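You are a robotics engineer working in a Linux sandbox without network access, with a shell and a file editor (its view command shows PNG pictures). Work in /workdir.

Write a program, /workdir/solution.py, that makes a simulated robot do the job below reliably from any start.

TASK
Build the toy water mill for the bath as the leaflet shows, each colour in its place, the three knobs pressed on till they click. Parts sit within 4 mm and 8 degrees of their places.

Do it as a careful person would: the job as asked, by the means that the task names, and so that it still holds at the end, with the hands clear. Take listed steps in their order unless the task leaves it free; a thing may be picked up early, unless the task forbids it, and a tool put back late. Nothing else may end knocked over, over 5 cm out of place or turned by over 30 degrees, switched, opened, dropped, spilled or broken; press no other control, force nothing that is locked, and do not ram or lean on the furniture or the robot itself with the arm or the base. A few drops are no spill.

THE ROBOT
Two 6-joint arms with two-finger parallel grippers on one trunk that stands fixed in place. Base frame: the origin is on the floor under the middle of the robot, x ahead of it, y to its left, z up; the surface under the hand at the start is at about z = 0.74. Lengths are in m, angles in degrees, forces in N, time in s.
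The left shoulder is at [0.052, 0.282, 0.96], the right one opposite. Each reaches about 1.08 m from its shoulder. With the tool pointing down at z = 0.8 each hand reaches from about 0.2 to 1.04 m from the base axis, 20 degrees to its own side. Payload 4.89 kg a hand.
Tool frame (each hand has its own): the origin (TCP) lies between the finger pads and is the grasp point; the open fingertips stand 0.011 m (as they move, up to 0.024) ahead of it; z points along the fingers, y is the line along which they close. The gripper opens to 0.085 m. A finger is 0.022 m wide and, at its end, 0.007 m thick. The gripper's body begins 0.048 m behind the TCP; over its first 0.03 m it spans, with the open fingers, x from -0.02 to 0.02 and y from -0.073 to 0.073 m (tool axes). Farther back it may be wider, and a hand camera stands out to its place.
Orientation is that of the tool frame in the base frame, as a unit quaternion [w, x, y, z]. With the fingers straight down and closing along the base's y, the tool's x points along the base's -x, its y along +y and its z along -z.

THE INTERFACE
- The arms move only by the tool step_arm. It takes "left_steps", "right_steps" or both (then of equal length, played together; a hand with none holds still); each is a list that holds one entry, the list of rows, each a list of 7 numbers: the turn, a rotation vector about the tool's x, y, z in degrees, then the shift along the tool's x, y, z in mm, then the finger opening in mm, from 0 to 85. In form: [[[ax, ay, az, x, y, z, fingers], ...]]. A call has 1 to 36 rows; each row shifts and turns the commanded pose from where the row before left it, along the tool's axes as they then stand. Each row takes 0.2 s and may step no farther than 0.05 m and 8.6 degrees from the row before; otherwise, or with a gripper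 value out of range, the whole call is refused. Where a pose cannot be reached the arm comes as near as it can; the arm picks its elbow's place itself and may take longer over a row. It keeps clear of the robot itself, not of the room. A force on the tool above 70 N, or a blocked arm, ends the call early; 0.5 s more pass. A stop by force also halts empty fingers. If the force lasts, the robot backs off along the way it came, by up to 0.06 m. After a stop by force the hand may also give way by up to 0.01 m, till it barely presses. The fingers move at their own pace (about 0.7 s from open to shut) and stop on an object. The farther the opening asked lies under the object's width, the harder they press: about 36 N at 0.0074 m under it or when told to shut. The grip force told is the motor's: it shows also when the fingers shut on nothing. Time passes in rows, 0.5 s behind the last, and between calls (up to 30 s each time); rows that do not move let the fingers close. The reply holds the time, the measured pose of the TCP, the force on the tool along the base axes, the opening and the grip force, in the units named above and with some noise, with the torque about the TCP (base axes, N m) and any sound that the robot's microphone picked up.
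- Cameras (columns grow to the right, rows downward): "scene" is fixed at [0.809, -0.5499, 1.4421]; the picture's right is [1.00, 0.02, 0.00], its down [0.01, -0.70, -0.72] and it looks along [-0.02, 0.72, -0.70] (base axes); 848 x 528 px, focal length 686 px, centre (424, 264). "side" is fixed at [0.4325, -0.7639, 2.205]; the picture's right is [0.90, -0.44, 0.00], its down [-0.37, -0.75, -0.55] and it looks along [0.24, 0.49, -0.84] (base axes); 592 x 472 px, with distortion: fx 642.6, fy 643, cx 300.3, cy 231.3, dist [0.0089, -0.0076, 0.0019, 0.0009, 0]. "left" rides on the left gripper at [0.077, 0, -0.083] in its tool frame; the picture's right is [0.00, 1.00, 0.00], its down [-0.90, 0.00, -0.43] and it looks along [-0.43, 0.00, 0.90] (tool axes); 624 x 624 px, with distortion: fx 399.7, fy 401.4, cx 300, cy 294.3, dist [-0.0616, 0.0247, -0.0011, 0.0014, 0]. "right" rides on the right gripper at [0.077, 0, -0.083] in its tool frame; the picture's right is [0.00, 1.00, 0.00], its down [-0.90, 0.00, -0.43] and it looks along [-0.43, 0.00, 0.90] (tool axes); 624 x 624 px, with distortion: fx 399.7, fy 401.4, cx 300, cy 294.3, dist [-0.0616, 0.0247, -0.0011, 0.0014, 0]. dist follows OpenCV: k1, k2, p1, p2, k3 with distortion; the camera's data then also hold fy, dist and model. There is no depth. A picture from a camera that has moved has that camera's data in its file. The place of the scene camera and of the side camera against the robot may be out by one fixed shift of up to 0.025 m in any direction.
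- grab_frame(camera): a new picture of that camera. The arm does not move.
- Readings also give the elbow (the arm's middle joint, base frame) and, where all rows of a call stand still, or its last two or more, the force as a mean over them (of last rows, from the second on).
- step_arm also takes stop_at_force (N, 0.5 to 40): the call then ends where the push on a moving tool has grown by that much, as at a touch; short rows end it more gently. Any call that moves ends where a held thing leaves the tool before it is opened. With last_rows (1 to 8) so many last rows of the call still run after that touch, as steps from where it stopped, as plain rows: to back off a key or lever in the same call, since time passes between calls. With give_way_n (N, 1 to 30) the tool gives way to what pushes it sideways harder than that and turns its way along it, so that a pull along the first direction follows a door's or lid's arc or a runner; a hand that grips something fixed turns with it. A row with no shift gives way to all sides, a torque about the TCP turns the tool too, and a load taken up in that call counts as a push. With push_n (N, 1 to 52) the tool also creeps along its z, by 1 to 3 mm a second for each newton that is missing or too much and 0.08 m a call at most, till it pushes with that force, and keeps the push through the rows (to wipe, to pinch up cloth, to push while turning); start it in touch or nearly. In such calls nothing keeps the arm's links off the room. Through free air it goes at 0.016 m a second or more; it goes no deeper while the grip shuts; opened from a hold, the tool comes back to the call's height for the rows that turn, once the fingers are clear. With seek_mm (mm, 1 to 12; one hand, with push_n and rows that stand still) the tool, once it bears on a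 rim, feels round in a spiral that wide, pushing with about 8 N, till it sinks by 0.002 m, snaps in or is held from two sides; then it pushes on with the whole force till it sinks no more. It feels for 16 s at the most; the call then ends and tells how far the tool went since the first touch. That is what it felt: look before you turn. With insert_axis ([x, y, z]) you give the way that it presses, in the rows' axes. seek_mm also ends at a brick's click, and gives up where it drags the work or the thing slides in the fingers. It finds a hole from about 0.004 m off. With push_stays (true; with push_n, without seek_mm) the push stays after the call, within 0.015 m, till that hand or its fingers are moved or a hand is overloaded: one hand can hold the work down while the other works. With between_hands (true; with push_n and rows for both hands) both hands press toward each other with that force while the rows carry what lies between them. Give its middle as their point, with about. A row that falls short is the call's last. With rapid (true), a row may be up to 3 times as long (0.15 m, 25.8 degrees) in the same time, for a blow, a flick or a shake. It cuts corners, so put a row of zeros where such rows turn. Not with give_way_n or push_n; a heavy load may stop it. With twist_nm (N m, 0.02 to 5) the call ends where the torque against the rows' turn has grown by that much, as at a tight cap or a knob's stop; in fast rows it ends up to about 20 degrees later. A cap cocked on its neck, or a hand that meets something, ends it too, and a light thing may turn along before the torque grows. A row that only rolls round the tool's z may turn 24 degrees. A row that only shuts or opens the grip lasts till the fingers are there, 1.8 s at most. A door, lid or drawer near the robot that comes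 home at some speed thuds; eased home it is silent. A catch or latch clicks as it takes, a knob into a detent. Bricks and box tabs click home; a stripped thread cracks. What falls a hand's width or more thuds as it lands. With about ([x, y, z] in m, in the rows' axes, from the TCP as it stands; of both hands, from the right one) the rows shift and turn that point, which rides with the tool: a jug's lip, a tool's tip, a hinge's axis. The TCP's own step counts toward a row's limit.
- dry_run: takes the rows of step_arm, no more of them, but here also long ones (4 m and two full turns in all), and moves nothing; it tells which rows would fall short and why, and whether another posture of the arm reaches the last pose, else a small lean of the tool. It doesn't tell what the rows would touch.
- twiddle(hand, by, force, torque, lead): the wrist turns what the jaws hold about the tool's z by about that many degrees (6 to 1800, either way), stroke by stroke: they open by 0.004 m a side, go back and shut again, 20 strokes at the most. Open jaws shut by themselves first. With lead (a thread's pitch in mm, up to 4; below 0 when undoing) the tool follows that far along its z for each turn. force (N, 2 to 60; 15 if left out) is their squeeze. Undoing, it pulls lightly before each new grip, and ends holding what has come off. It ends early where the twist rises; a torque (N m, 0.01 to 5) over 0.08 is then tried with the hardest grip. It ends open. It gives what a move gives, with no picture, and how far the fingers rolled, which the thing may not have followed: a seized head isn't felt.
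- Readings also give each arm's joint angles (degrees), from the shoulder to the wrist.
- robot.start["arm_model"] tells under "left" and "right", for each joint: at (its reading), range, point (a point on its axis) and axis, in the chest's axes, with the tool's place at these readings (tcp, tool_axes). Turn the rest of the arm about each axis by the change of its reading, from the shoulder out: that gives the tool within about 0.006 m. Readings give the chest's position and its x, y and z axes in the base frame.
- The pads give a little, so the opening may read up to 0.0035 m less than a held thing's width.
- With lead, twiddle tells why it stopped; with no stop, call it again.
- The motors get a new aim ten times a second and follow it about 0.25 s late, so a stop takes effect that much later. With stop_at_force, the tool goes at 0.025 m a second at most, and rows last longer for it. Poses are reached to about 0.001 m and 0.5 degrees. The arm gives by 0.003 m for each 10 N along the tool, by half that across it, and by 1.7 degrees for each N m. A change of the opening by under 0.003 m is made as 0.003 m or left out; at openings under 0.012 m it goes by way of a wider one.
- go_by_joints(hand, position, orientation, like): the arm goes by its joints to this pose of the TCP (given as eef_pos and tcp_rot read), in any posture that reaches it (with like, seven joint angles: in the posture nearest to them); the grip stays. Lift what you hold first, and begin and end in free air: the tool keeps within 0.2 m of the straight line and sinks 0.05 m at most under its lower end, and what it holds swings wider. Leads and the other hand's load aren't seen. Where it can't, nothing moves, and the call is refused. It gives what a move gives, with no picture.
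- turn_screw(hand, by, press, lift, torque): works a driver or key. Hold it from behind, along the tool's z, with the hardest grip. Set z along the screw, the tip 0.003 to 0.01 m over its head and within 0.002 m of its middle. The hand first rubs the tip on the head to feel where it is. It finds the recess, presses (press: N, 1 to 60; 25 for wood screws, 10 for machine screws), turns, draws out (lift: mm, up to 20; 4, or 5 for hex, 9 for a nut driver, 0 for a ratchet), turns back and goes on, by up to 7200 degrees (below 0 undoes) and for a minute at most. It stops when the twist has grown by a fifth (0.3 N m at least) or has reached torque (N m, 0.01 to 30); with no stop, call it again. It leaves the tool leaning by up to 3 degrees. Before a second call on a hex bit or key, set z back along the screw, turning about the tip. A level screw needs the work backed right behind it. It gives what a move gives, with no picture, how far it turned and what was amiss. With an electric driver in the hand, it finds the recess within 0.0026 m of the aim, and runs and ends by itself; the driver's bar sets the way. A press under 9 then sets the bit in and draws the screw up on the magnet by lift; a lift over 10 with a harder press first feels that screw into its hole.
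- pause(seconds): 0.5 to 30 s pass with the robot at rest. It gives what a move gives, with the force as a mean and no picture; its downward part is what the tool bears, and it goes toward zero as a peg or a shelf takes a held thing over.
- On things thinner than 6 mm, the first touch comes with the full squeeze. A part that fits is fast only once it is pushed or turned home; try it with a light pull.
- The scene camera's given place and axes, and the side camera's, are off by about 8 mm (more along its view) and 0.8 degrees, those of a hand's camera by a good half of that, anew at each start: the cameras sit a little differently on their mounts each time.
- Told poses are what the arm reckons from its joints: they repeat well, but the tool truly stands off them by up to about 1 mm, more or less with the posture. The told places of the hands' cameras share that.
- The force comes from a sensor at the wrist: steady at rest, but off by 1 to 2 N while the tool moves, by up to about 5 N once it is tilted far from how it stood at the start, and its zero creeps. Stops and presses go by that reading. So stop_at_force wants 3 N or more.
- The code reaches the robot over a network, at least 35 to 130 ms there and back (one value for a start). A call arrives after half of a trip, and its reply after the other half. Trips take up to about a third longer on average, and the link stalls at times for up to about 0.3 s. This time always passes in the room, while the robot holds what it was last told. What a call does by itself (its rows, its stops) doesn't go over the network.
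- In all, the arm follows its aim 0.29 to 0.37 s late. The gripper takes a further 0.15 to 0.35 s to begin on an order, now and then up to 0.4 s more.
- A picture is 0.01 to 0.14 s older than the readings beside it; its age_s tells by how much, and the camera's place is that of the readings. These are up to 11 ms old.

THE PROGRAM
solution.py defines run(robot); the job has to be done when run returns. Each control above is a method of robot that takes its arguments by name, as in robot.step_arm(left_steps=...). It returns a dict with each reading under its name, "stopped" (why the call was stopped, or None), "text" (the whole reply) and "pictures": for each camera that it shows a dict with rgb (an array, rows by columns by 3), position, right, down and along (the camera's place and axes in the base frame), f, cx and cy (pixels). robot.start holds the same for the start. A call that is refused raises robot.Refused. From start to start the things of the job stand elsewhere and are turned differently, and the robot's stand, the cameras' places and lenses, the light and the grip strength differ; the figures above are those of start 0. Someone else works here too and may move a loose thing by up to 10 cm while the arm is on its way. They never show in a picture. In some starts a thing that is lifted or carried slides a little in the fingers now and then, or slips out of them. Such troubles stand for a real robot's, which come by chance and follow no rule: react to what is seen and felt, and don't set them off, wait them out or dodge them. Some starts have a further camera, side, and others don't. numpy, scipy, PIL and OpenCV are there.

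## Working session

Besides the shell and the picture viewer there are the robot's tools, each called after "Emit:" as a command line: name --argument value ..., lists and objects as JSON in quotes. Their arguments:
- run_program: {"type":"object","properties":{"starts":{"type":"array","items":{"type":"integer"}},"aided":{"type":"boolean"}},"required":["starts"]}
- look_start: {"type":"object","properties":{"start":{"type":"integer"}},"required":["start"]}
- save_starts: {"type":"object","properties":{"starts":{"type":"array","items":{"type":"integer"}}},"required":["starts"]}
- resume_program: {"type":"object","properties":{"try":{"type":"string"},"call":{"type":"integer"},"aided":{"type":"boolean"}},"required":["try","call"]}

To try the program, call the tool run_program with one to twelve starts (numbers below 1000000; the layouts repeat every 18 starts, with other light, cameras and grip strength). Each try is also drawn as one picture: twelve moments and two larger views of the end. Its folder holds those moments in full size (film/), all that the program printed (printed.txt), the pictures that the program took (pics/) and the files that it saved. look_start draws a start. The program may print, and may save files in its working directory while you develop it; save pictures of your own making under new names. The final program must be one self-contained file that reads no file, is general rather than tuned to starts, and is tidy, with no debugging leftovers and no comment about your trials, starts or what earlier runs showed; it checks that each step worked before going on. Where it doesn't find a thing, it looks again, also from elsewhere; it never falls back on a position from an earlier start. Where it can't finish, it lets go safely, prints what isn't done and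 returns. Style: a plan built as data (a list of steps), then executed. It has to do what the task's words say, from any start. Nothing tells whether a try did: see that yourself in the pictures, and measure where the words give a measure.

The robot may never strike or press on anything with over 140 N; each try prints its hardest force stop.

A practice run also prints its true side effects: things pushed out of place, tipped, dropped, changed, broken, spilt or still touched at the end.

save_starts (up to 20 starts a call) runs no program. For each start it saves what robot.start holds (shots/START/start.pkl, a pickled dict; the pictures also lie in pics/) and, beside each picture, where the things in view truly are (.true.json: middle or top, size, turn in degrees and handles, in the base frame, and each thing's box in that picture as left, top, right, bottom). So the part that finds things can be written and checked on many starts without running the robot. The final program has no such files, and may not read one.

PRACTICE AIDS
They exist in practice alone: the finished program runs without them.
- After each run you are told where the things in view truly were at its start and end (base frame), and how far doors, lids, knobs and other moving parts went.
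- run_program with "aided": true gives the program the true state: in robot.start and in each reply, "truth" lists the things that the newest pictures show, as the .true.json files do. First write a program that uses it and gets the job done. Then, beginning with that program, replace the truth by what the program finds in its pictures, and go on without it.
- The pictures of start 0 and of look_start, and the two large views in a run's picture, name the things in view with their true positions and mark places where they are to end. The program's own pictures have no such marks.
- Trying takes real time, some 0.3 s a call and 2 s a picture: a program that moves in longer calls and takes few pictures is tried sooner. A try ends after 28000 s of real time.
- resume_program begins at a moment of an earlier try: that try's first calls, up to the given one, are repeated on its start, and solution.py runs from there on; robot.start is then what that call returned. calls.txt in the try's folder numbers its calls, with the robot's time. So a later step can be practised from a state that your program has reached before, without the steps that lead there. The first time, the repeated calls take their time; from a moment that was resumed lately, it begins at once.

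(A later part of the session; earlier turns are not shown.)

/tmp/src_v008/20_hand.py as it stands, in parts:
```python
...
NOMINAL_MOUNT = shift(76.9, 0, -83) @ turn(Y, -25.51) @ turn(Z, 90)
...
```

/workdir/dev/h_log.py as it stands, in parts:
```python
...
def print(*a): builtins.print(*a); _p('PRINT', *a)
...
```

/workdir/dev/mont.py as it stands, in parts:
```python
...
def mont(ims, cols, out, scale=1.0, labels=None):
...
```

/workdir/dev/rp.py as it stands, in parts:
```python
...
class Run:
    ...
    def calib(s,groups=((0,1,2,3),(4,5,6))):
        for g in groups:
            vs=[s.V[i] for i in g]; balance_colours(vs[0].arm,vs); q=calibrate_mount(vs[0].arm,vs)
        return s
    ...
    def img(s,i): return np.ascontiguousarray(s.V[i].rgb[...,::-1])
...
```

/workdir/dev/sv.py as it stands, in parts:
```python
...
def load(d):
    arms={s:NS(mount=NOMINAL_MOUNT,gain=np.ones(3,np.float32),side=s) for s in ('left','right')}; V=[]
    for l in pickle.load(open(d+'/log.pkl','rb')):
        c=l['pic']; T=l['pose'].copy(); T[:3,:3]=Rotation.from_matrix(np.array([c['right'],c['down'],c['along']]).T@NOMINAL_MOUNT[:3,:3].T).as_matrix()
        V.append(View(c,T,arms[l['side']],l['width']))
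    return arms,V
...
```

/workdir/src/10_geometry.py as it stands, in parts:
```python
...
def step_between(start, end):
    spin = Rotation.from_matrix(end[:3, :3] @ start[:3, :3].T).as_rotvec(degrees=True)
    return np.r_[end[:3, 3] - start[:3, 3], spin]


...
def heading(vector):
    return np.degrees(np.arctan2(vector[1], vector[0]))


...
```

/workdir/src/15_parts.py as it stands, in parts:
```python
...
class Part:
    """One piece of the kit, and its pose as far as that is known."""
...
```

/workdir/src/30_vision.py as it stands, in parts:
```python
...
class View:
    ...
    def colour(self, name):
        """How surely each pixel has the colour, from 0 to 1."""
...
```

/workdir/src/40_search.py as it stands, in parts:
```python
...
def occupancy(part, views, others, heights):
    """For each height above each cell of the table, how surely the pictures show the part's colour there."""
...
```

Emit:
run_program --starts '[20,22,25,28,31,33]' --aided true

```text
start 20: the program ran to its end; ended at 1966 s after 582 calls; force stops 0; side effects: none; picture: runs/016_start20/film.png
truly, at the start (base frame, m): water mill base middle [0.87, 0.15, 0.768], turned -90.0 degrees; orange mill pillar middle [0.84, 0.347, 0.789], turned -82.0 degrees; green mill pillar middle [0.921, -0.025, 0.786], turned -100.0 degrees; orange mill pillar middle [0.896, 0.36, 0.789], turned -98.0 degrees; green mill pillar middle [0.873, -0.052, 0.786], turned -108.0 degrees; purple mill pillar middle [0.906, 0.418, 0.794], turned -102.0 degrees; red paddle wheel middle [0.922, 0.489, 0.766], turned -116.0 degrees; yellow paddle wheel middle [0.667, 0.323, 0.766], turned -102.0 degrees; pink paddle wheel middle [0.906, -0.16, 0.766], turned -90.0 degrees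; long mill bridge middle [0.66, 0.133, 0.765], turned -100.0 degrees; short mill bridge middle [0.744, -0.162, 0.744], turned -83.0 degrees; mill spinner middle [0.773, -0.029, 0.747], turned -97.0 degrees; small mill funnel middle [0.824, -0.12, 0.758], turned -107.0 degrees; large mill funnel middle [0.771, 0.342, 0.762], turned -72.0 degrees; mill sieve middle [0.711, 0.473, 0.753], turned -52.0 degrees; toy buoy middle [0.761, 0.044, 0.763], turned -122.0 degrees
truly, at the end (base frame, m): water mill base middle [0.87, 0.15, 0.768], turned -90.0 degrees; orange mill pillar middle [0.84, 0.347, 0.789], turned -82.0 degrees; green mill pillar middle [0.921, -0.025, 0.786], turned -100.0 degrees; orange mill pillar middle [0.896, 0.36, 0.789], turned -98.0 degrees; green mill pillar middle [0.873, -0.052, 0.786], turned -108.0 degrees; purple mill pillar middle [0.906, 0.418, 0.794], turned -102.0 degrees; red paddle wheel middle [0.871, 0.201, 0.788], turned 90.0 degrees; yellow paddle wheel middle [0.87, 0.101, 0.788], turned 90.0 degrees; pink paddle wheel middle [0.906, -0.16, 0.766], turned -90.0 degrees; long mill bridge middle [0.66, 0.133, 0.765], turned -100.0 degrees; short mill bridge middle [0.744, -0.162, 0.744], turned -83.0 degrees; mill spinner middle [0.773, -0.029, 0.747], turned -97.0 degrees; small mill funnel middle [0.824, -0.12, 0.758], turned -107.0 degrees; large mill funnel middle [0.771, 0.342, 0.762], turned -72.0 degrees; mill sieve middle [0.711, 0.473, 0.753], turned -52.0 degrees; toy buoy middle [0.761, 0.044, 0.763], turned -122.0 degrees
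Trouble: the buoy couldn't be grasped as it lay
Trouble: the buoy couldn't be grasped as it lay
Trouble: the buoy couldn't be grasped as it lay
Trouble: the buoy couldn't be grasped as it lay
Trouble: the buoy couldn't be grasped as it lay
Trouble: the buoy couldn't be grasped as it lay
Trouble: the buoy couldn't be grasped as it lay
Trouble: the buoy couldn't be grasped as it lay
Trouble: the buoy couldn't be grasped as it lay
Trouble: the buoy couldn't be grasped as it lay
Not done: buoy, left orange pillar, middle orange pillar, purple pillar, long bridge, pink wheel, spinner, small funnel, red knob, left green pillar, middle green pillar, short bridge, left white knob, middle white knob, large funnel, sieve
real 1654

start 22: the program ran to its end; ended at 1809 s after 708 calls; force stops 0; side effects: none; picture: runs/016_start22/film.png
truly, at the start (base frame, m): water mill base middle [0.874, 0.141, 0.768], turned -90.0 degrees; orange mill pillar middle [0.871, 0.336, 0.789], turned -73.0 degrees; green mill pillar middle [0.988, -0.043, 0.786], turned -68.0 degrees; orange mill pillar middle [0.926, 0.331, 0.789], turned -75.0 degrees; green mill pillar middle [0.864, -0.051, 0.786], turned -128.0 degrees; purple mill pillar middle [0.912, 0.386, 0.794], turned -105.0 degrees; red paddle wheel middle [0.81, 0.471, 0.766], turned -114.0 degrees; yellow paddle wheel middle [0.685, 0.321, 0.766], turned -87.0 degrees; pink paddle wheel middle [0.967, -0.16, 0.766], turned -98.0 degrees; long mill bridge middle [0.665, 0.13, 0.765], turned -96.0 degrees; short mill bridge middle [0.672, -0.125, 0.744], turned -97.0 degrees; mill spinner middle [0.779, -0.045, 0.747], turned -74.0 degrees; small mill funnel middle [0.796, -0.143, 0.758], turned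 -102.0 degrees; large mill funnel middle [0.786, 0.332, 0.762], turned -91.0 degrees; mill sieve middle [0.667, 0.46, 0.753], turned -76.0 degrees; toy buoy middle [0.767, 0.032, 0.763], turned -109.0 degrees
truly, at the end (base frame, m): water mill base middle [0.874, 0.141, 0.768], turned -89.0 degrees; orange mill pillar middle [0.873, 0.241, 0.803], turned -25.0 degrees; green mill pillar middle [0.874, 0.141, 0.882], turned -39.0 degrees; orange mill pillar middle [0.874, 0.142, 0.803], turned -92.0 degrees; green mill pillar middle [0.872, 0.241, 0.882], turned -131.0 degrees; purple mill pillar middle [0.875, 0.042, 0.808], turned 168.0 degrees; red paddle wheel middle [0.875, 0.191, 0.788], turned -89.0 degrees; yellow paddle wheel middle [0.873, 0.091, 0.788], turned -90.0 degrees; pink paddle wheel middle [0.874, 0.191, 0.87], turned -89.0 degrees; long mill bridge middle [0.874, 0.141, 0.853], turned -90.0 degrees; short mill bridge middle [0.872, 0.191, 0.914], turned -89.0 degrees; mill spinner middle [0.874, 0.042, 0.843], turned -90.0 degrees; small mill funnel middle [0.874, 0.091, 0.846], turned -135.0 degrees; large mill funnel middle [0.873, 0.191, 0.932], turned -113.0 degrees; mill sieve middle [0.964, 0.119, 0.753], turned -165.0 degrees; toy buoy middle [0.83, 0.053, 0.778], turned -107.0 degrees
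Trouble: the short bridge slipped out of the fingers
Trouble: the white knob slipped out of the fingers
Trouble: the white knob slipped out of the fingers
Trouble: the left white knob isn't seen over its place
Trouble: the sieve slipped out of the fingers
Trouble: the sieve slipped out of the fingers
Trouble: no free way was found
Trouble: the large funnel couldn't be grasped as it lay
Trouble: the sieve couldn't be grasped as it lay
Trouble: the sieve couldn't be grasped as it lay
Trouble: the sieve couldn't be grasped as it lay
Trouble: the sieve couldn't be grasped as it lay
Trouble: the sieve couldn't be grasped as it lay
Trouble: the sieve couldn't be grasped as it lay
Trouble: the sieve couldn't be grasped as it lay
Trouble: the sieve couldn't be grasped as it lay
Not done: sieve
real 1668

start 25: the program ran to its end; ended at 2429 s after 895 calls; force stops 0; side effects: none; picture: runs/016_start25/film.png
truly, at the start (base frame, m): water mill base middle [0.919, 0.154, 0.768], turned -87.0 degrees; orange mill pillar middle [0.849, 0.338, 0.789], turned -60.0 degrees; green mill pillar middle [0.923, -0.052, 0.786], turned -107.0 degrees; orange mill pillar middle [0.874, 0.383, 0.789], turned -81.0 degrees; green mill pillar middle [0.873, -0.048, 0.786], turned -81.0 degrees; purple mill pillar middle [1.014, 0.325, 0.794], turned -126.0 degrees; red paddle wheel middle [0.876, 0.454, 0.766], turned -96.0 degrees; yellow paddle wheel middle [0.66, 0.339, 0.766], turned -109.0 degrees; pink paddle wheel middle [0.912, -0.132, 0.766], turned -64.0 degrees; long mill bridge middle [0.662, 0.166, 0.765], turned -93.0 degrees; short mill bridge middle [0.706, -0.051, 0.744], turned -91.0 degrees; mill spinner middle [0.808, -0.045, 0.747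], turned -81.0 degrees; small mill funnel middle [0.828, -0.122, 0.758], turned -108.0 degrees; large mill funnel middle [0.76, 0.302, 0.762], turned -109.0 degrees; mill sieve middle [0.758, 0.421, 0.753], turned -57.0 degrees; toy buoy middle [0.741, 0.056, 0.763], turned -55.0 degrees
truly, at the end (base frame, m): water mill base middle [0.918, 0.154, 0.768], turned -87.0 degrees; orange mill pillar middle [0.913, 0.254, 0.803], turned -165.0 degrees; green mill pillar middle [0.918, 0.154, 0.882], turned -162.0 degrees; orange mill pillar middle [0.918, 0.154, 0.803], turned -99.0 degrees; green mill pillar middle [0.913, 0.254, 0.882], turned -23.0 degrees; purple mill pillar middle [0.924, 0.054, 0.808], turned -179.0 degrees; red paddle wheel middle [0.916, 0.204, 0.788], turned -87.0 degrees; yellow paddle wheel middle [0.921, 0.104, 0.788], turned -86.0 degrees; pink paddle wheel middle [0.916, 0.203, 0.87], turned -87.0 degrees; long mill bridge middle [0.919, 0.153, 0.853], turned -87.0 degrees; short mill bridge middle [0.916, 0.204, 0.914], turned -87.0 degrees; mill spinner middle [0.924, 0.054, 0.843], turned -87.0 degrees; small mill funnel middle [0.922, 0.103, 0.846], turned -139.0 degrees; large mill funnel middle [0.916, 0.205, 0.932], turned -160.0 degrees; mill sieve middle [0.915, 0.204, 0.957], turned -77.0 degrees; toy buoy middle [0.879, 0.063, 0.778], turned 45.0 degrees
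Trouble: the red wheel isn't between the fingers
Trouble: the left hand was stopped on its way
Trouble: the long bridge slipped out of the fingers
Trouble: the white knob slipped out of the fingers
Trouble: the white knob slipped out of the fingers
Trouble: the white knob slipped out of the fingers
Trouble: the white knob couldn't be grasped as it lay
Trouble: the white knob isn't between the fingers
Trouble: the white knob isn't between the fingers
Trouble: the fingers missed the white knob
Trouble: the white knob isn't between the fingers
Trouble: the white knob isn't between the fingers
Trouble: the white knob isn't where it was
Trouble: the sieve slipped out of the fingers
Trouble: the sieve couldn't be grasped as it lay
Trouble: the sieve slipped out of the fingers
The water mill is built.
real 2173

start 28: the program ran to its end; ended at 1833 s after 685 calls; force stops 0; side effects: none; picture: runs/016_start28/film.png
truly, at the start (base frame, m): water mill base middle [0.864, 0.155, 0.768], turned -91.0 degrees; orange mill pillar middle [0.865, 0.354, 0.789], turned -54.0 degrees; green mill pillar middle [0.928, -0.034, 0.786], turned -90.0 degrees; orange mill pillar middle [0.921, 0.376, 0.789], turned -95.0 degrees; green mill pillar middle [0.839, -0.017, 0.786], turned -112.0 degrees; purple mill pillar middle [0.998, 0.33, 0.794], turned -63.0 degrees; red paddle wheel middle [0.802, 0.463, 0.766], turned -108.0 degrees; yellow paddle wheel middle [0.662, 0.357, 0.766], turned -106.0 degrees; pink paddle wheel middle [0.891, -0.12, 0.766], turned -89.0 degrees; long mill bridge middle [0.652, 0.164, 0.765], turned -91.0 degrees; short mill bridge middle [0.689, -0.086, 0.744], turned -89.0 degrees; mill spinner middle [0.772, -0.045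, 0.747], turned -92.0 degrees; small mill funnel middle [0.77, -0.116, 0.758], turned -86.0 degrees; large mill funnel middle [0.755, 0.349, 0.762], turned -96.0 degrees; mill sieve middle [0.694, 0.445, 0.753], turned -88.0 degrees; toy buoy middle [0.739, 0.05, 0.763], turned -105.0 degrees
truly, at the end (base frame, m): water mill base middle [0.864, 0.155, 0.768], turned -91.0 degrees; orange mill pillar middle [0.866, 0.254, 0.803], turned -3.0 degrees; green mill pillar middle [0.864, 0.155, 0.882], turned -136.0 degrees; orange mill pillar middle [0.864, 0.155, 0.803], turned -159.0 degrees; green mill pillar middle [0.867, 0.255, 0.882], turned -147.0 degrees; purple mill pillar middle [0.862, 0.055, 0.808], turned -124.0 degrees; red paddle wheel middle [0.865, 0.204, 0.788], turned -91.0 degrees; yellow paddle wheel middle [0.862, 0.105, 0.788], turned -91.0 degrees; pink paddle wheel middle [0.865, 0.205, 0.87], turned -91.0 degrees; long mill bridge middle [0.864, 0.155, 0.853], turned -91.0 degrees; short mill bridge middle [0.866, 0.204, 0.914], turned 88.0 degrees; mill spinner middle [0.862, 0.055, 0.843], turned 171.0 degrees; small mill funnel middle [0.864, 0.105, 0.846], turned -128.0 degrees; large mill funnel middle [0.865, 0.203, 0.932], turned -143.0 degrees; mill sieve middle [0.865, 0.202, 0.957], turned -112.0 degrees; toy buoy middle [0.818, 0.068, 0.778], turned -107.0 degrees
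Trouble: the left hand was stopped on its way
Trouble: the long bridge isn't seen over its place
Trouble: the pink wheel slipped out of the fingers
Trouble: the red knob slipped out of the fingers
Trouble: the short bridge slipped out of the fingers
Trouble: the small funnel couldn't be grasped as it lay
Trouble: the white knob couldn't be grasped as it lay
Trouble: the white knob slipped out of the fingers
Trouble: the white knob slipped out of the fingers
Trouble: the sieve slipped out of the fingers
The water mill is built.
real 1677

start 31: the program ran to its end; ended at 997 s after 431 calls; force stops 0; side effects: none; picture: runs/016_start31/film.png
truly, at the start (base frame, m): water mill base middle [0.895, 0.132, 0.768], turned -92.0 degrees; orange mill pillar middle [0.868, 0.327, 0.789], turned -74.0 degrees; green mill pillar middle [0.961, -0.039, 0.786], turned -86.0 degrees; orange mill pillar middle [0.794, 0.274, 0.789], turned -86.0 degrees; green mill pillar middle [0.909, -0.053, 0.786], turned -74.0 degrees; purple mill pillar middle [1.006, 0.365, 0.794], turned -105.0 degrees; red paddle wheel middle [0.845, 0.417, 0.766], turned -94.0 degrees; yellow paddle wheel middle [0.683, 0.345, 0.766], turned -84.0 degrees; pink paddle wheel middle [0.918, -0.174, 0.766], turned -73.0 degrees; long mill bridge middle [0.687, 0.142, 0.765], turned -87.0 degrees; short mill bridge middle [0.667, -0.117, 0.744], turned -109.0 degrees; mill spinner middle [0.768, 0.013, 0.747], turned -95.0 degrees; small mill funnel middle [0.754, -0.115, 0.758], turned -81.0 degrees; large mill funnel middle [0.766, 0.342, 0.762], turned -88.0 degrees; mill sieve middle [0.764, 0.509, 0.753], turned -106.0 degrees; toy buoy middle [0.861, -0.037, 0.763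], turned -86.0 degrees
truly, at the end (base frame, m): water mill base middle [0.893, 0.132, 0.768], turned -92.0 degrees; orange mill pillar middle [0.897, 0.233, 0.803], turned -120.0 degrees; green mill pillar middle [0.897, 0.232, 0.882], turned -93.0 degrees; orange mill pillar middle [0.893, 0.133, 0.803], turned -162.0 degrees; green mill pillar middle [0.893, 0.133, 0.882], turned -37.0 degrees; purple mill pillar middle [0.889, 0.032, 0.808], turned -166.0 degrees; red paddle wheel middle [0.894, 0.182, 0.788], turned -92.0 degrees; yellow paddle wheel middle [0.89, 0.083, 0.788], turned -92.0 degrees; pink paddle wheel middle [0.895, 0.183, 0.87], turned -92.0 degrees; long mill bridge middle [0.893, 0.133, 0.853], turned -92.0 degrees; short mill bridge middle [0.895, 0.183, 0.914], turned -92.0 degrees; mill spinner middle [0.889, 0.032, 0.843], turned -92.0 degrees; small mill funnel middle [0.89, 0.083, 0.846], turned -117.0 degrees; large mill funnel middle [0.895, 0.183, 0.932], turned -159.0 degrees; mill sieve middle [0.894, 0.183, 0.957], turned -120.0 degrees; toy buoy middle [0.845, 0.046, 0.778], turned -17.0 degrees
Trouble: the red knob slipped out of the fingers
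Trouble: the white knob slipped out of the fingers
The water mill is built.
real 1005

start 33: the program ran to its end; ended at 1195 s after 425 calls; force stops 0; side effects: none; picture: runs/016_start33/film.png
truly, at the start (base frame, m): water mill base middle [0.87, 0.153, 0.768], turned -97.0 degrees; orange mill pillar middle [0.865, 0.327, 0.789], turned -76.0 degrees; green mill pillar middle [0.938, -0.042, 0.786], turned -120.0 degrees; orange mill pillar middle [0.923, 0.354, 0.789], turned -87.0 degrees; green mill pillar middle [0.894, -0.023, 0.786], turned -107.0 degrees; purple mill pillar middle [0.866, 0.394, 0.794], turned -130.0 degrees; red paddle wheel middle [0.822, 0.464, 0.766], turned -98.0 degrees; yellow paddle wheel middle [0.681, 0.315, 0.766], turned -102.0 degrees; pink paddle wheel middle [0.95, -0.108, 0.766], turned -94.0 degrees; long mill bridge middle [0.666, 0.14, 0.765], turned -82.0 degrees; short mill bridge middle [0.696, -0.104, 0.744], turned -95.0 degrees; mill spinner middle [0.795, -0.063, 0.747], turned -93.0 degrees; small mill funnel middle [0.772, -0.139, 0.758], turned -73.0 degrees; large mill funnel middle [0.797, 0.372, 0.762], turned -66.0 degrees; mill sieve middle [0.656, 0.414, 0.753], turned -70.0 degrees; toy buoy middle [0.752, 0.029, 0.763], turned -104.0 degrees
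truly, at the end (base frame, m): water mill base middle [0.87, 0.153, 0.768], turned -97.0 degrees; orange mill pillar middle [0.882, 0.252, 0.803], turned -170.0 degrees; green mill pillar middle [0.938, -0.042, 0.786], turned -120.0 degrees; orange mill pillar middle [0.87, 0.153, 0.803], turned -166.0 degrees; green mill pillar middle [0.705, -0.26, 0.786], turned -103.0 degrees; purple mill pillar middle [0.857, 0.054, 0.808], turned 156.0 degrees; red paddle wheel middle [0.875, 0.202, 0.788], turned -97.0 degrees; yellow paddle wheel middle [0.863, 0.103, 0.788], turned 83.0 degrees; pink paddle wheel middle [0.95, -0.108, 0.766], turned -94.0 degrees; long mill bridge middle [0.699, 0.127, 0.765], turned -120.0 degrees; short mill bridge middle [0.696, -0.104, 0.744], turned -95.0 degrees; mill spinner middle [0.795, -0.063, 0.747], turned -93.0 degrees; small mill funnel middle [0.772, -0.139, 0.758], turned -73.0 degrees; large mill funnel middle [0.797, 0.372, 0.762], turned -66.0 degrees; mill sieve middle [0.656, 0.414, 0.753], turned -70.0 degrees; toy buoy middle [0.815, 0.071, 0.778], turned -140.0 degrees
Trouble: the long bridge slipped out of the fingers
Trouble: the long bridge couldn't be grasped as it lay
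Trouble: the long bridge couldn't be grasped as it lay
Trouble: the long bridge couldn't be grasped as it lay
Trouble: the white knob slipped out of the fingers
Trouble: the long bridge couldn't be grasped as it lay
Trouble: no long bridge is found
Trouble: no long bridge is found
Trouble: no long bridge is found
Trouble: no long bridge is found
Not done: long bridge, pink wheel, spinner, small funnel, red knob, left green pillar, middle green pillar, short bridge, left white knob, middle white knob, large funnel, sieve
real 1027
```

```bash
cd /workdir; python3 dev/summ.py 016 | cut -c1-220 | grep -v "^ *$" | awk '!(/Trouble/ && $0==last){print} /Trouble/{last=$0}' | head -120; grep -v "^  #" runs/016_start20/out.txt | head -75 | cut -c1-190
```

```text
016_start20 rwhe:-0.3 ywhe:0.3 MAKE_WAY SHOVE 
   !Trouble: the buoy couldn't be grasped as it lay
   MAKE_WAY SHOVE 
   MAKE_WAY SHOVE 
   MAKE_WAY SHOVE 
   MAKE_WAY SHOVE 
   MAKE_WAY SHOVE 
   MAKE_WAY SHOVE 
   MAKE_WAY SHOVE 
   MAKE_WAY SHOVE 
   MAKE_WAY SHOVE 
   !Not done: buoy, left orange pillar, middle orange pillar, purple pillar, long bridge, pink
016_start22 rwhe:-0.3 ywhe:-0.6 buo:0.0 lopil:-0.6 mopil:0.1 ppil:-0.8 lbri:-0.7 [put] pwhe:-0.7 spi:-0.7 sfun:[slid -2.82 -2.56],4.6,4.2,-1.8 rkno:1.8 <snap> lgpil:-0.5 mgpil:-0.5 sbri 
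  DROP short bridge at [764.3  20.  833.5] 
   !Trouble: the short bridge slipped out of the fingers
   sbri:-0.5 lwkno 
  DROP white knob:<thud> at [858.5 233.9 974.9] 
   !Trouble: the white knob slipped out of the fingers
   lwkno 
  DROP white knob:<thud> at [818.2 191.8 967. ] 
   lwkno 
   !Trouble: the left white knob isn't seen over its place
   [put] 
  DROP white knob at [856.1 241.5 987.4] <snap> mwkno:1.2 <snap> lfun:-1.6 sie 
  DROP sieve:<thud> at [826.4 252.  998.9] 
   !Trouble: the sieve slipped out of the fingers
   sie 
  DROP sieve at [ 869.9  192.2 1009.3] 
   MAKE_WAY SHOVE 
   !Trouble: no free way was found
   MAKE_WAY SHOVE 
   !Trouble: the large funnel couldn't be grasped as it lay
   lfun:-0.3 MAKE_WAY SHOVE 
   !Trouble: the sieve couldn't be grasped as it lay
   MAKE_WAY SHOVE 
   MAKE_WAY SHOVE 
   MAKE_WAY SHOVE 
   MAKE_WAY SHOVE 
   MAKE_WAY SHOVE 
   MAKE_WAY SHOVE 
   MAKE_WAY SHOVE 
   !Not done: sieve
016_start25 
   !Trouble: the red wheel isn't between the fingers
   rwhe:-0.2 ywhe:0.4 buo:0.2 lopil:-0.1 mopil:-0.3 ppil:-0.1 lbri 
  DROP long bridge at [663.3 206.  784.9] 
   !Trouble: the left hand was stopped on its way
   [put] [slid -21.75 0.11] lbri 
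  DROP long bridge at [915.5 194.  905.7] 
   !Trouble: the long bridge slipped out of the fingers
   lbri:-0.1 [put] pwhe:-0.1 spi:0.0 sfun:0.2 rkno 
  DROP red knob at [921.4  57.8 879.3] <snap> lgpil:-0.1 mgpil:-0.4 sbri:-0.2 lwkno 
  DROP white knob at [909.1 254.1 960.1] 
   !Trouble: the white knob slipped out of the fingers
   <snap> mwkno 
  DROP white knob at [818.  126.3 879.6] 
   mwkno 
  DROP white knob at [798.1  37.6 789.7] 
   MAKE_WAY SHOVE 
   !Trouble: the white knob couldn't be grasped as it lay
   !Trouble: the white knob isn't between the fingers
   !Trouble: the fingers missed the white knob
   !Trouble: the white knob isn't between the fingers
   [put] [put] 
   !Trouble: the white knob isn't where it was
   [put] [put] mwkno:1.6 <snap> lfun:-0.1 sie 
  DROP sieve:<thud> at [ 898.9  218.6 1011.7] 
   !Trouble: the sieve slipped out of the fingers
   MAKE_WAY SHOVE 
   !Trouble: the sieve couldn't be grasped as it lay
   sie 
  DROP sieve at [ 911.4  204.7 1002.1] 
   !Trouble: the sieve slipped out of the fingers
   sie:0.5
016_start28 rwhe:-0.2 ywhe:-0.1 buo:0.2 lopil:0.0 mopil:-0.1 ppil:-0.5 lbri 
  DROP long bridge at [652.7 202.5 784.1] 
   !Trouble: the left hand was stopped on its way
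   [put] [slid -21.4 0.55] lbri 
  DROP long bridge at [865.9 192.5 878.2] 
   !Trouble: the long bridge isn't seen over its place
   [put] [slid -26.37 -0.02] lbri:-0.7 pwhe 
   !Trouble: the pink wheel slipped out of the fingers
   [put] pwhe:0.0 spi:0.0 sfun:0.3 rkno 
  DROP red knob at [859.5  55.9 912.8] 
   !Trouble: the red knob slipped out of the fingers
   <snap> lgpil:-0.1 mgpil:-0.2 sbri 
  DROP short bridge at [841.2 163.3 971.8] 
   !Trouble: the short bridge slipped out of the fingers
   MAKE_WAY SHOVE 
   !Trouble: the small funnel couldn't be grasped as it lay
   sfun:0.2 sbri:0.2 lwkno:1.5 <snap> MAKE_WAY SHOVE 
   !Trouble: the white knob couldn't be grasped as it lay
   mwkno 
  DROP white knob:<thud> at [793.8 136.2 949.5] 
   !Trouble: the white knob slipped out of the fingers
   mwkno 
  DROP white knob at [860.9 154.8 959.7] 
   <snap> lfun:-0.1 sie 
  DROP sieve at [864.9 203.4 994.8] 
   !Trouble: the sieve slipped out of the fingers
016_start31 rwhe:0.2 ywhe:-0.2 buo:12.5,12.4,-0.3 lopil:-0.3 mopil:13.0,-0.5 ppil:0.6 lbri:-0.6 [put] pwhe:-0.2 spi:-0.1 sfun:-1.4 rkno 
  DROP red knob at [885.5  37.1 894.5] 
   !Trouble: the red knob slipped out of the fingers
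   <snap> [put] lgpil:0.0 mgpil:-0.4 sbri:-0.3 lwkno:1.4 <snap> mwkno 
  DROP white knob:<thud> at [799.8 116.6 900.9] 
   !Trouble: the white knob slipped out of the fingers
   mwkno:1.8 <snap> lfun:0.0 sie:0.0
016_start33 rwhe:0.2 ywhe:0.3 buo:-0.4 lopil:-0.3 mopil:-0.1 ppil:0.0 lbri 
  DROP long bridge at [874.6 192.7 906.6] 
   !Trouble: the long bridge slipped out of the fingers
   MAKE_WAY [put] 
   !Trouble: the long bridge couldn't be grasped as it lay
   MAKE_WAY [put] 
   MAKE_WAY SHOVE 
   MAKE_WAY [put] 
  DROP white knob at [731.4 250.5 788.7] 
   !Trouble: the white knob slipped out of the fingers
   MAKE_WAY SHOVE 
   !Trouble: the long bridge couldn't be grasped as it lay
   !Trouble: no long bridge is found
SURVEY  real 0
    find base ('799/842', array([870. , 150.2, 767.8]), array([-0.,  0.,  1.]), 'true-est [-0.03 -0.16  0.19] tilt 0 yaw -90.0') 3.2s
    fit base v7 791/836 cov 0.98 at [870.  150.1 767.9] d [-0.08 -0.02 -0.06  0.01  0.   -0.02] true-est [ 0.04 -0.14  0.06] tilt 0 yaw -90.0
    find long bridge ('195/237', array([659.9, 132.8, 765. ]), array([-0., -0.,  1.]), 'true-est [0.1  0.2  0.02] tilt 0 yaw -100.0') 1.7s
    find short bridge None 1.4s
    find purple pillar ('220/242', array([906.1, 418.2, 793.9]), array([0., 0., 1.]), 'true-est [-0.15 -0.2   0.08] tilt 0 yaw -102.0') 2.6s
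    find orange pillar ('216/223', array([896.3, 359.7, 789.1]), array([ 0., -0.,  1.]), 'true-est [-0.33  0.26 -0.07] tilt 0 yaw -98.0') 3.3s
    find orange pillar ('169/169', array([840.7, 347.2, 789. ]), array([-0., -0.,  1.]), 'true-est [-0.74 -0.22  0.02] tilt 0 yaw -82.0') 3.3s
    find green pillar ('169/206', array([921.1, -25.3, 786.5]), array([ 0., -0.,  1.]), 'true-est [-0.06  0.29 -0.51] tilt 0 yaw -100.0') 3.8s
    find green pillar ('136/160', array([873.6, -52.8, 786.2]), array([0., 0., 1.]), 'true-est [-0.6   0.85 -0.23] tilt 0 yaw -108.0') 2.2s
    find red wheel ('79/85', array([922.5, 488.3, 765.4]), array([-0.,  0.,  1.]), 'true-est [-0.49  0.72  0.65] tilt 0 yaw -116.0') 2.7s
    find yellow wheel ('53/57', array([667.8, 323.6, 765.1]), array([0., 0., 1.]), 'true-est [-0.77 -0.6   0.89] tilt 0 yaw -102.0') 2.1s
    find pink wheel ('105/114', array([ 906.1, -160.4,  765.4]), array([-0.,  0.,  1.]), 'true-est [-0.12  0.44  0.63] tilt 0 yaw -90.0') 2.5s
    find large funnel ('110/110', array([771.2, 342.2, 762. ]), array([ 0., -0.,  1.]), 'true-est [-0.16 -0.19  0.04] tilt 0 yaw -72.0') 2.5s
    find small funnel ('29/30', array([ 822.7, -118.2,  758. ]), array([-0.,  0.,  1.]), 'true-est [ 1.31 -1.83  0.03] tilt 0 yaw -107.0') 2.2s
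    find buoy ('96/96', array([760.8,  44.5, 763.1]), array([-0., -0.,  1.]), 'true-est [ 0.24 -0.54 -0.1 ] tilt 0 yaw -122.0') 2.4s
    find spinner ('37/46', array([772.8, -28.1, 747. ]), array([0., 0., 1.]), 'true-est [ 0.16 -0.95  0.02] tilt 0 yaw -97.0') 2.2s
    find sieve ('53/53', array([712.1, 473.5, 752.8]), array([-0.,  0.,  1.]), 'true-est [-1.05 -0.54  0.21] tilt 0 yaw -52.0') 1.8s
    find red knob ('69/69', array([748.6, 235.6, 750.3]), array([-0.,  0.,  1.]), '') 2.0s
    find white knob None 2.2s
    find white knob None 1.8s
TRACK_DOWN  real 69
    find short bridge None 10.5s
TRACK_DOWN  real 79
    find white knob None 9.1s
TRACK_DOWN  real 88
    find white knob None 6.3s
INSPECT  real 130
TRACK_DOWN  real 146
    find short bridge ('125/125', array([ 744.6, -157.3,  743.7]), array([0., 0., 1.]), 'true-est [-0.63 -4.66  0.32] tilt 0 yaw -83.0') 7.3s
INSPECT  real 153
    find short bridge ('237/249', array([ 744.2, -161.6,  744.2]), array([-0.,  0.,  1.]), 'true-est [-0.18 -0.38 -0.17] tilt 0 yaw -83.0') 2.7s
TRACK_DOWN  real 176
    find white knob None 9.1s
TRACK_DOWN  real 185
    find white knob None 9.3s
PERFORM red wheel call 45 real 194
TAKE red wheel left cost 2.4 w 33 bite 4 0/64>-0/-90 real 195
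    fit red wheel v1 73/76 cov 0.98 at [922.3 489.2 765.4] d [-0.24  0.89 -0.03  0.   -0.   -0.27] true-est [-0.25 -0.17  0.59] tilt 0 yaw -116.0
    fit red wheel v1 61/61 cov 0.96 at [922.2 489.  765.3] d [-0.07 -0.16 -0.12  0.   -0.    0.06] true-est [-0.18 -0.02  0.68] tilt 0 yaw -116.0
INSERT  real 214
    held red wheel 39/39 d [ 0.01 -0.16 -0.15 -0.01  0.08  0.  ] true-est [-0.22  0.82  0.04] tilt 0 yaw 90.0
    fit base v1 242/245 cov 0.98 at [870.1 150.6 768. ] d [ 0.12  0.45  0.03 -0.02 -0.   -0.16] true-est [-0.08 -0.59 -0.03] tilt 0 yaw -90.0
    held red wheel 39/39 d [-0.03  0.02 -0.06  0.01  0.02  0.03] true-est [-0.5   0.71  0.29] tilt 0 yaw 90.0
    fit base v1 229/229 cov 0.96 at [870.2 150.6 767.9] d [ 0.12 -0.02 -0.13  0.05  0.   -0.03] true-est [-0.2  -0.57  0.13] tilt 0 yaw -90.0
RELEASE  real 233
    fit base v1 236/236 cov 0.93 at [870.2 150.9 767.9] d [ 0.05  0.28 -0.09  0.03  0.    0.03] true-est [-0.24 -0.85  0.09] tilt 0 yaw -90.0
    check red wheel True v1 75/76 cov 0.84 off [ 0.65 -0.02  0.13] true-est [-0.06  0.18 -0.07] tilt 0 yaw 90.0
PERFORM yellow wheel call 61 real 237
TAKE yellow wheel left cost 2.5 w 58 bite 16 15/78>15/-90 real 238
    fit yellow wheel v1 59/62 cov 0.98 at [667.6 323.9 765.4] d [-0.13  0.32  0.01  0.   -0.   -0.46] true-est [-0.64 -0.92  0.55] tilt 0 yaw -102.0
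    fit yellow wheel v1 86/93 cov 0.89 at [667.7 324.2 765.7] d [ 0.04  0.31  0.23  0.   -0.03 -0.07] true-est [-0.68 -1.24  0.33] tilt 0 yaw -102.0
INSERT  real 248
    held yellow wheel 91/94 d [ 0.07  0.12 -0.21  0.13 -0.01 -0.19] true-est [-0.05  0.23 -0.06] tilt 0 yaw 90.0
    fit base v1 171/176 cov 0.99 at [870.6 150.5 768. ] d [ 0.37 -0.31 -0.02  0.01  0.    0.01] true-est [-0.61 -0.54  0.02] tilt 0 yaw -90.0
    held yellow wheel 93/94 d [ 0.02  0.22  0.26 -0.08 -0.04  0.12] true-est [-0.3   0.39  0.49] tilt 0 yaw 90.0
    fit base v1 158/158 cov 0.94 at [870.3 150.2 767.8] d [-0.29 -0.39 -0.17  0.01 -0.   -0.  ] true-est [-0.32 -0.15  0.17] tilt 0 yaw -90.0
RELEASE  real 266
    fit base v1 205/212 cov 0.87 at [870.5 150.  768. ] d [ 0.19 -0.15 -0.02  0.01 -0.    0.02] true-est [-0.51  0.    0.02] tilt 0 yaw -90.0
    check yellow wheel True v1 71/77 cov 0.86 off [ 0.18  1.16 -0.36] true-est [-0.55 -0.15  0.39] tilt 0 yaw 90.0
PERFORM buoy call 76 real 270
MAKE_WAY  real 270
SHOVE  real 270
PRINT Trouble: the buoy couldn't be grasped as it lay
SURVEY  real 273
    fit base v7 789/817 cov 0.94 at [870.  150.3 767.9] d [-0.5   0.31 -0.1   0.01  0.    0.04] true-est [-0.01 -0.31  0.1 ] tilt 0 yaw -90.0
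    check red wheel True v7 117/125 cov 0.87 off [ 0.99  0.36 -0.01] true-est [-0.1   0.34  0.11] tilt 0 yaw 90.0
    check yellow wheel True v7 73/75 cov 0.86 off [ 0.52  0.12 -0.16] true-est [-0.43  0.58  0.26] tilt 0 yaw 90.0
    fit long bridge v7 95/238 cov 0.61 at [659.3 132.8 764.8] d [-0.57  0.03 -0.17 -0.02  0.01 -0.  ] true-est [0.66 0.17 0.17] tilt 0 yaw -100.0
    fit short bridge v7 0/0 cov 0.00 at [ 744.2 -161.6  744. ] d [0. 0. 0. 0. 0. 0.] true-est [-0.18 -0.38  0.  ] tilt 0 yaw -83.0
    fit purple pillar v7 209/210 cov 0.74 at [906.2 418.2 793.9] d [ 0.1   0.01 -0.09 -0.01  0.   -0.8 ] true-est [-0.24 -0.22  0.09] tilt 0 yaw -102.0
    fit orange pillar v7 231/232 cov 0.84 at [896.4 359.6 789.1] d [ 0.07 -0.15  0.11 -0.02 -0.01  0.9 ] true-est [-0.4   0.41 -0.11] tilt 0 yaw -98.0
    fit orange pillar v7 192/192 cov 0.87 at [840.8 347.1 789. ] d [ 0.06 -0.12 -0.02 -0.03  0.   -0.74] true-est [-0.79 -0.1   0.02] tilt 0 yaw -82.0
    fit green pillar v7 166/177 cov 0.87 at [921.1 -25.2 786.5] d [-0.01  0.06  0.02 -0.01  0.    0.72] true-est [-0.05  0.23 -0.52] tilt 0 yaw -100.0
    fit green pillar v7 158/184 cov 0.89 at [873.4 -52.4 786.3] d [-0.16  0.48 -0.19  0.01  0.01 -1.17] true-est [-0.44  0.37 -0.31] tilt 0 yaw -108.0
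```

```bash
cd /workdir/dev; head -40 ../runs/016_start20/out.txt | cut -c1-200; cat > t1.py <<'E'
from rp import *
R=Run('016_start20').calib()
print([(a.gain,step_between(NOMINAL_MOUNT,a.mount)) for a in R.arms.values()])
mont([R.img(i) for i in range(8)],4,'/workdir/view/a.png',0.7)
E
python3 t1.py
```

```text
SURVEY  real 0
  #1 t4 r n14  [ 520.2 -480.4 1039.5] F [0.38, 0.4, 0.39] w 85.2  g-p [-0.2  0.4  0.5]
  #2 t10 l n27  [709.5 169.8 989.5] F [0.46, -0.25, 0.23] w 85.2  g-p [0.5 0.2 0.5]
  #3 LOOK left pic 0
  #4 t12 l n8  [ 810.3  190.2 1020. ] F [0.16, -1.02, -1.11] w 45.2  g-p [-0.3 -0.2  0. ]
  #5 LOOK left pic 1
  #6 t15 l n11  [ 810.4  389.5 1019.7] F [0.34, -0.79, -0.19] w 85.2  g-p [-0.4  0.5  0.3]
  #7 LOOK left pic 2
  #8 t17 l n8  [700.5 429.4 990.7] F [0.55, -0.29, 0.31] w 45.2  g-p [-0.5  0.6 -0.7]
  #9 LOOK left pic 3
  #10 t20 l n11  [ 519.9  500.7 1039.5] F [0.34, -0.08, 0.03] w 45.2  g-p [ 0.1 -0.7  0.5]
  #11 t25 r n20  [ 699.4 -130.2  989.7] F [0.05, 0.17, 0.3] w 85.2  g-p [0.6 0.2 0.3]
  #12 LOOK right pic 4
  #13 t27 r n8  [ 810.2 -149.7 1019.6] F [-0.49, 0.58, 0.71] w 45.2  g-p [-0.2 -0.3  0.4]
  #14 LOOK right pic 5
  #15 t30 r n10  [ 799.5  -30.6 1020. ] F [0.47, -0.33, -0.16] w 85.2  g-p [0.5 0.6 0. ]
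  #16 LOOK right pic 6
    find base ('799/842', array([870. , 150.2, 767.8]), array([-0.,  0.,  1.]), 'true-est [-0.03 -0.16  0.19] tilt 0 yaw -90.0') 3.2s
    fit base v7 791/836 cov 0.98 at [870.  150.1 767.9] d [-0.08 -0.02 -0.06  0.01  0.   -0.02] true-est [ 0.04 -0.14  0.06] tilt 0 yaw -90.0
    find long bridge ('195/237', array([659.9, 132.8, 765. ]), array([-0., -0.,  1.]), 'true-est [0.1  0.2  0.02] tilt 0 yaw -100.0') 1.7s
    find short bridge None 1.4s
    find purple pillar ('220/242', array([906.1, 418.2, 793.9]), array([0., 0., 1.]), 'true-est [-0.15 -0.2   0.08] tilt 0 yaw -102.0') 2.6s
    find orange pillar ('216/223', array([896.3, 359.7, 789.1]), array([ 0., -0.,  1.]), 'true-est [-0.33  0.26 -0.07] tilt 0 yaw -98.0') 3.3s
    find orange pillar ('169/169', array([840.7, 347.2, 789. ]), array([-0., -0.,  1.]), 'true-est [-0.74 -0.22  0.02] tilt 0 yaw -82.0') 3.3s
    find green pillar ('169/206', array([921.1, -25.3, 786.5]), array([ 0., -0.,  1.]), 'true-est [-0.06  0.29 -0.51] tilt 0 yaw -100.0') 3.8s
    find green pillar ('136/160', array([873.6, -52.8, 786.2]), array([0., 0., 1.]), 'true-est [-0.6   0.85 -0.23] tilt 0 yaw -108.0') 2.2s
    find red wheel ('79/85', array([922.5, 488.3, 765.4]), array([-0.,  0.,  1.]), 'true-est [-0.49  0.72  0.65] tilt 0 yaw -116.0') 2.7s
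    find yellow wheel ('53/57', array([667.8, 323.6, 765.1]), array([0., 0., 1.]), 'true-est [-0.77 -0.6   0.89] tilt 0 yaw -102.0') 2.1s
    find pink wheel ('105/114', array([ 906.1, -160.4,  765.4]), array([-0.,  0.,  1.]), 'true-est [-0.12  0.44  0.63] tilt 0 yaw -90.0') 2.5s
    find large funnel ('110/110', array([771.2, 342.2, 762. ]), array([ 0., -0.,  1.]), 'true-est [-0.16 -0.19  0.04] tilt 0 yaw -72.0') 2.5s
    find small funnel ('29/30', array([ 822.7, -118.2,  758. ]), array([-0.,  0.,  1.]), 'true-est [ 1.31 -1.83  0.03] tilt 0 yaw -107.0') 2.2s
    find buoy ('96/96', array([760.8,  44.5, 763.1]), array([-0., -0.,  1.]), 'true-est [ 0.24 -0.54 -0.1 ] tilt 0 yaw -122.0') 2.4s
    find spinner ('37/46', array([772.8, -28.1, 747. ]), array([0., 0., 1.]), 'true-est [ 0.16 -0.95  0.02] tilt 0 yaw -97.0') 2.2s
    find sieve ('53/53', array([712.1, 473.5, 752.8]), array([-0.,  0.,  1.]), 'true-est [-1.05 -0.54  0.21] tilt 0 yaw -52.0') 1.8s
    find red knob ('69/69', array([748.6, 235.6, 750.3]), array([-0.,  0.,  1.]), '') 2.0s
    find white knob None 2.2s
    find white knob None 1.8s
TRACK_DOWN  real 69
    find short bridge None 10.5s
TRACK_DOWN  real 79
[(array([1.06, 1.17, 1.35], dtype=float32), array([-2.24, -1.84, -4.89,  0.21,  0.02, -0.01])), (array([1.  , 1.1 , 1.27], dtype=float32), array([-5.14,  0.94,  3.88,  0.09, -0.27,  0.36]))]
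```

View /workdir/view/a.png

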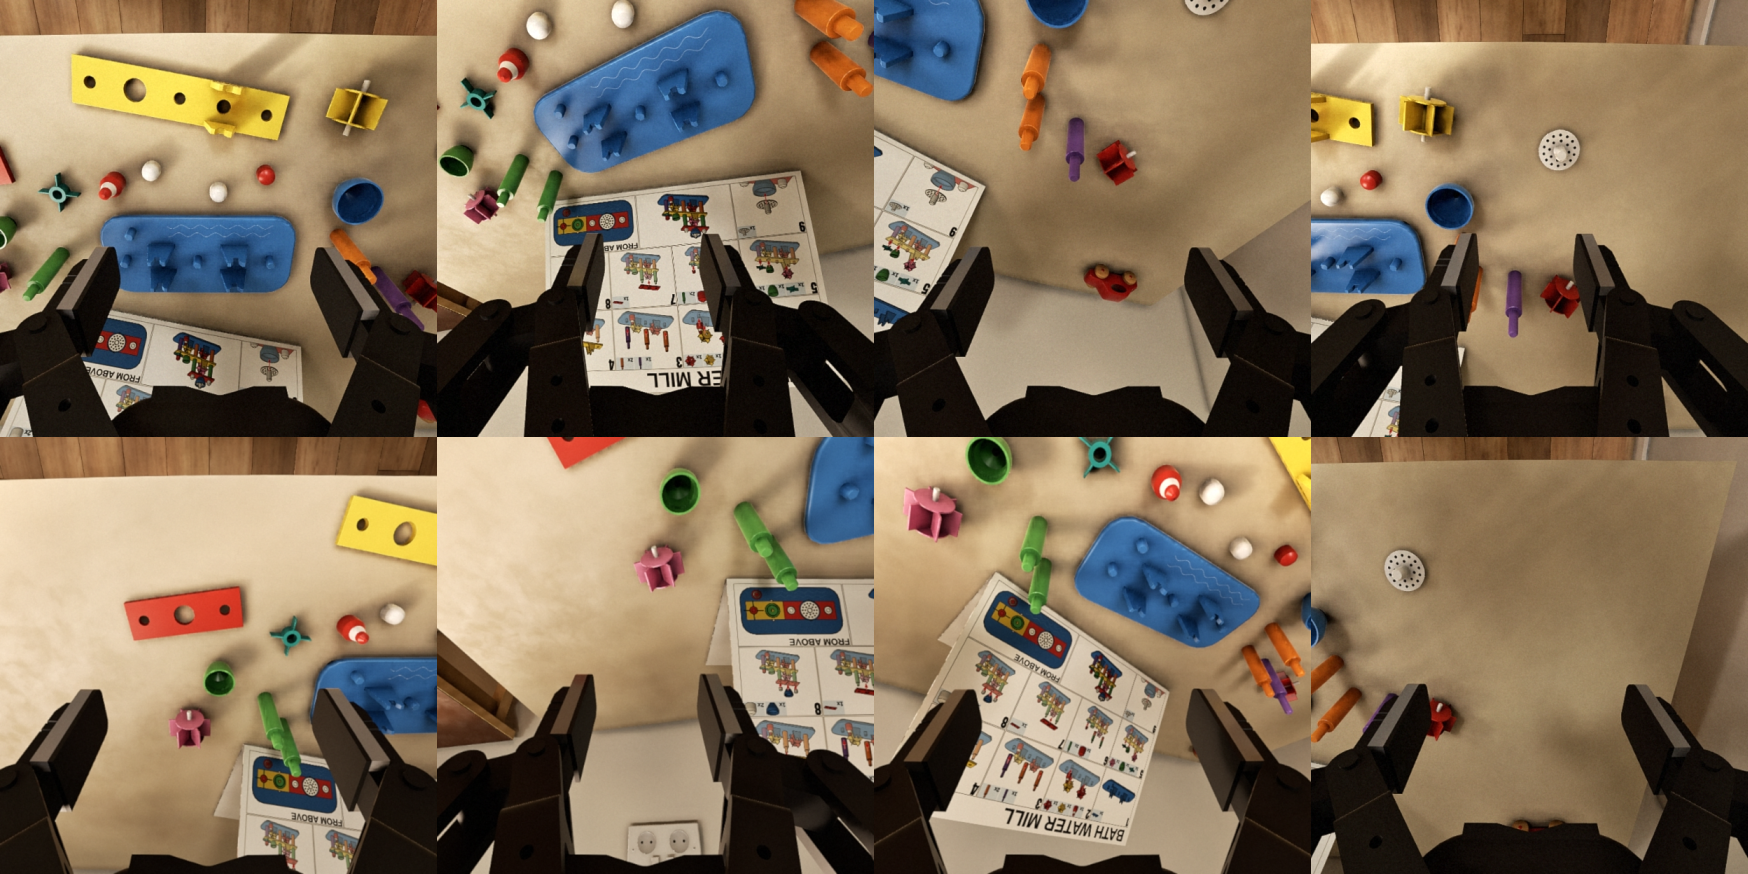

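```bash
cd /workdir/dev; cat > t1.py <<'E'
from rp import *
import glob
for f in sorted(glob.glob('../runs/01[1-6]*/states.pkl')):
    s=pickle.load(open(f,'rb')); L=s[min(s)]['leaflet']; B=s[min(s)]['built']['base'][1]
    print(f.split('/')[2], None if L is None else (L[:2,3].round(0),round(heading(L[:,0]))), B[:2,3].round(0), None if L is None else (L[:2,3]-B[:2,3]).round(0))
R=Run('016_start20').calib(); p=Part('leaflet')
vol=occupancy(p,R.V[:7],[],[0])[0]
ims=[cv2.cvtColor(np.uint8(v.colour('white')*255),cv2.COLOR_GRAY2BGR) for v in R.V[:7]]
ims.append(cv2.copyMakeBorder(cv2.resize(cv2.cvtColor(np.uint8(np.clip(vol,0,1)*255),cv2.COLOR_GRAY2BGR),(624,280)),0,344,0,0,0))
mont(ims,4,'/workdir/view/a.png',0.6)
E
python3 t1.py
```

```text
011_start10 (array([1025.,   -5.]), -74) [863. 156.] [ 162. -161.]
011_start11 (array([1079.,   58.]), -92) [887. 154.] [192. -96.]
011_start12 (array([1085.,  220.]), -107) [906. 144.] [179.  76.]
011_start2 (array([1019.,  133.]), -105) [871. 149.] [148. -16.]
011_start4 (array([1001.,  298.]), -94) [874. 141.] [127. 157.]
011_start5 (array([1061.,   40.]), -79) [908. 147.] [ 153. -107.]
011_start6 (array([1094.,  262.]), -100) [861. 144.] [233. 118.]
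011_start9 (array([1052.,   64.]), -108) [896. 135.] [156. -71.]
012_start10 (array([1025.,   -5.]), -74) [863. 156.] [ 162. -161.]
012_start13 (array([1061.,   13.]), -80) [894. 131.] [ 167. -118.]
012_start14 (array([1040.,   85.]), -76) [873. 157.] [167. -72.]
012_start15 (array([998., 232.]), -98) [870. 153.] [128.  79.]
012_start2 (array([1019.,  133.]), -105) [871. 149.] [148. -16.]
012_start4 (array([1001.,  298.]), -94) [874. 141.] [127. 157.]
013_start0 (array([1061.,  100.]), -73) [853. 145.] [208. -45.]
013_start14 (array([1040.,   91.]), -76) [872. 157.] [168. -66.]
013_start16 (array([1073.,  256.]), -105) [899. 156.] [174. 100.]
013_start17 (array([1007.,   70.]), -80) [861. 158.] [146. -88.]
013_start3 (array([1085.,  124.]), -104) [893. 134.] [192. -10.]
013_start7 (array([1082.,  139.]), -92) [919. 156.] [163. -17.]
014_start14 (array([1040.,   91.]), -76) [873. 157.] [167. -66.]
014_start17 (array([1007.,   70.]), -80) [861. 158.] [146. -88.]
014_start3 (array([1085.,  124.]), -104) [893. 134.] [192. -10.]
014_start5 (array([1061.,   40.]), -79) [908. 147.] [ 153. -107.]
014_start8 (array([1067.,  172.]), -92) [911. 152.] [156.  20.]
014_start9 (array([1049.,   55.]), -108) [897. 135.] [152. -80.]
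015_start18 (array([1061.,  103.]), -73) [853. 147.] [208. -44.]
015_start19 (array([986.,  73.]), -89) [883. 161.] [103. -88.]
015_start21 (array([1085.,  127.]), -104) [893. 134.] [192.  -7.]
015_start24 (array([1091.,  256.]), -100) [860. 144.] [231. 112.]
015_start29 (array([1079.,   64.]), -92) [886. 153.] [193. -89.]
015_start34 (array([1070.,  256.]), -104) [899. 158.] [171.  98.]
016_start20 (array([ 596., -125.]), -90) [870. 150.] [-274. -275.]
016_start22 (array([1001.,  298.]), -94) [874. 142.] [127. 156.]
016_start25 (array([1079.,  130.]), -92) [918. 154.] [161. -24.]
016_start28 (array([1028.,  -11.]), -74) [864. 154.] [ 164. -165.]
016_start31 (array([1061.,   16.]), -80) [894. 132.] [ 167. -116.]
016_start33 (array([998., 235.]), -98) [870. 152.] [128.  83.]
```

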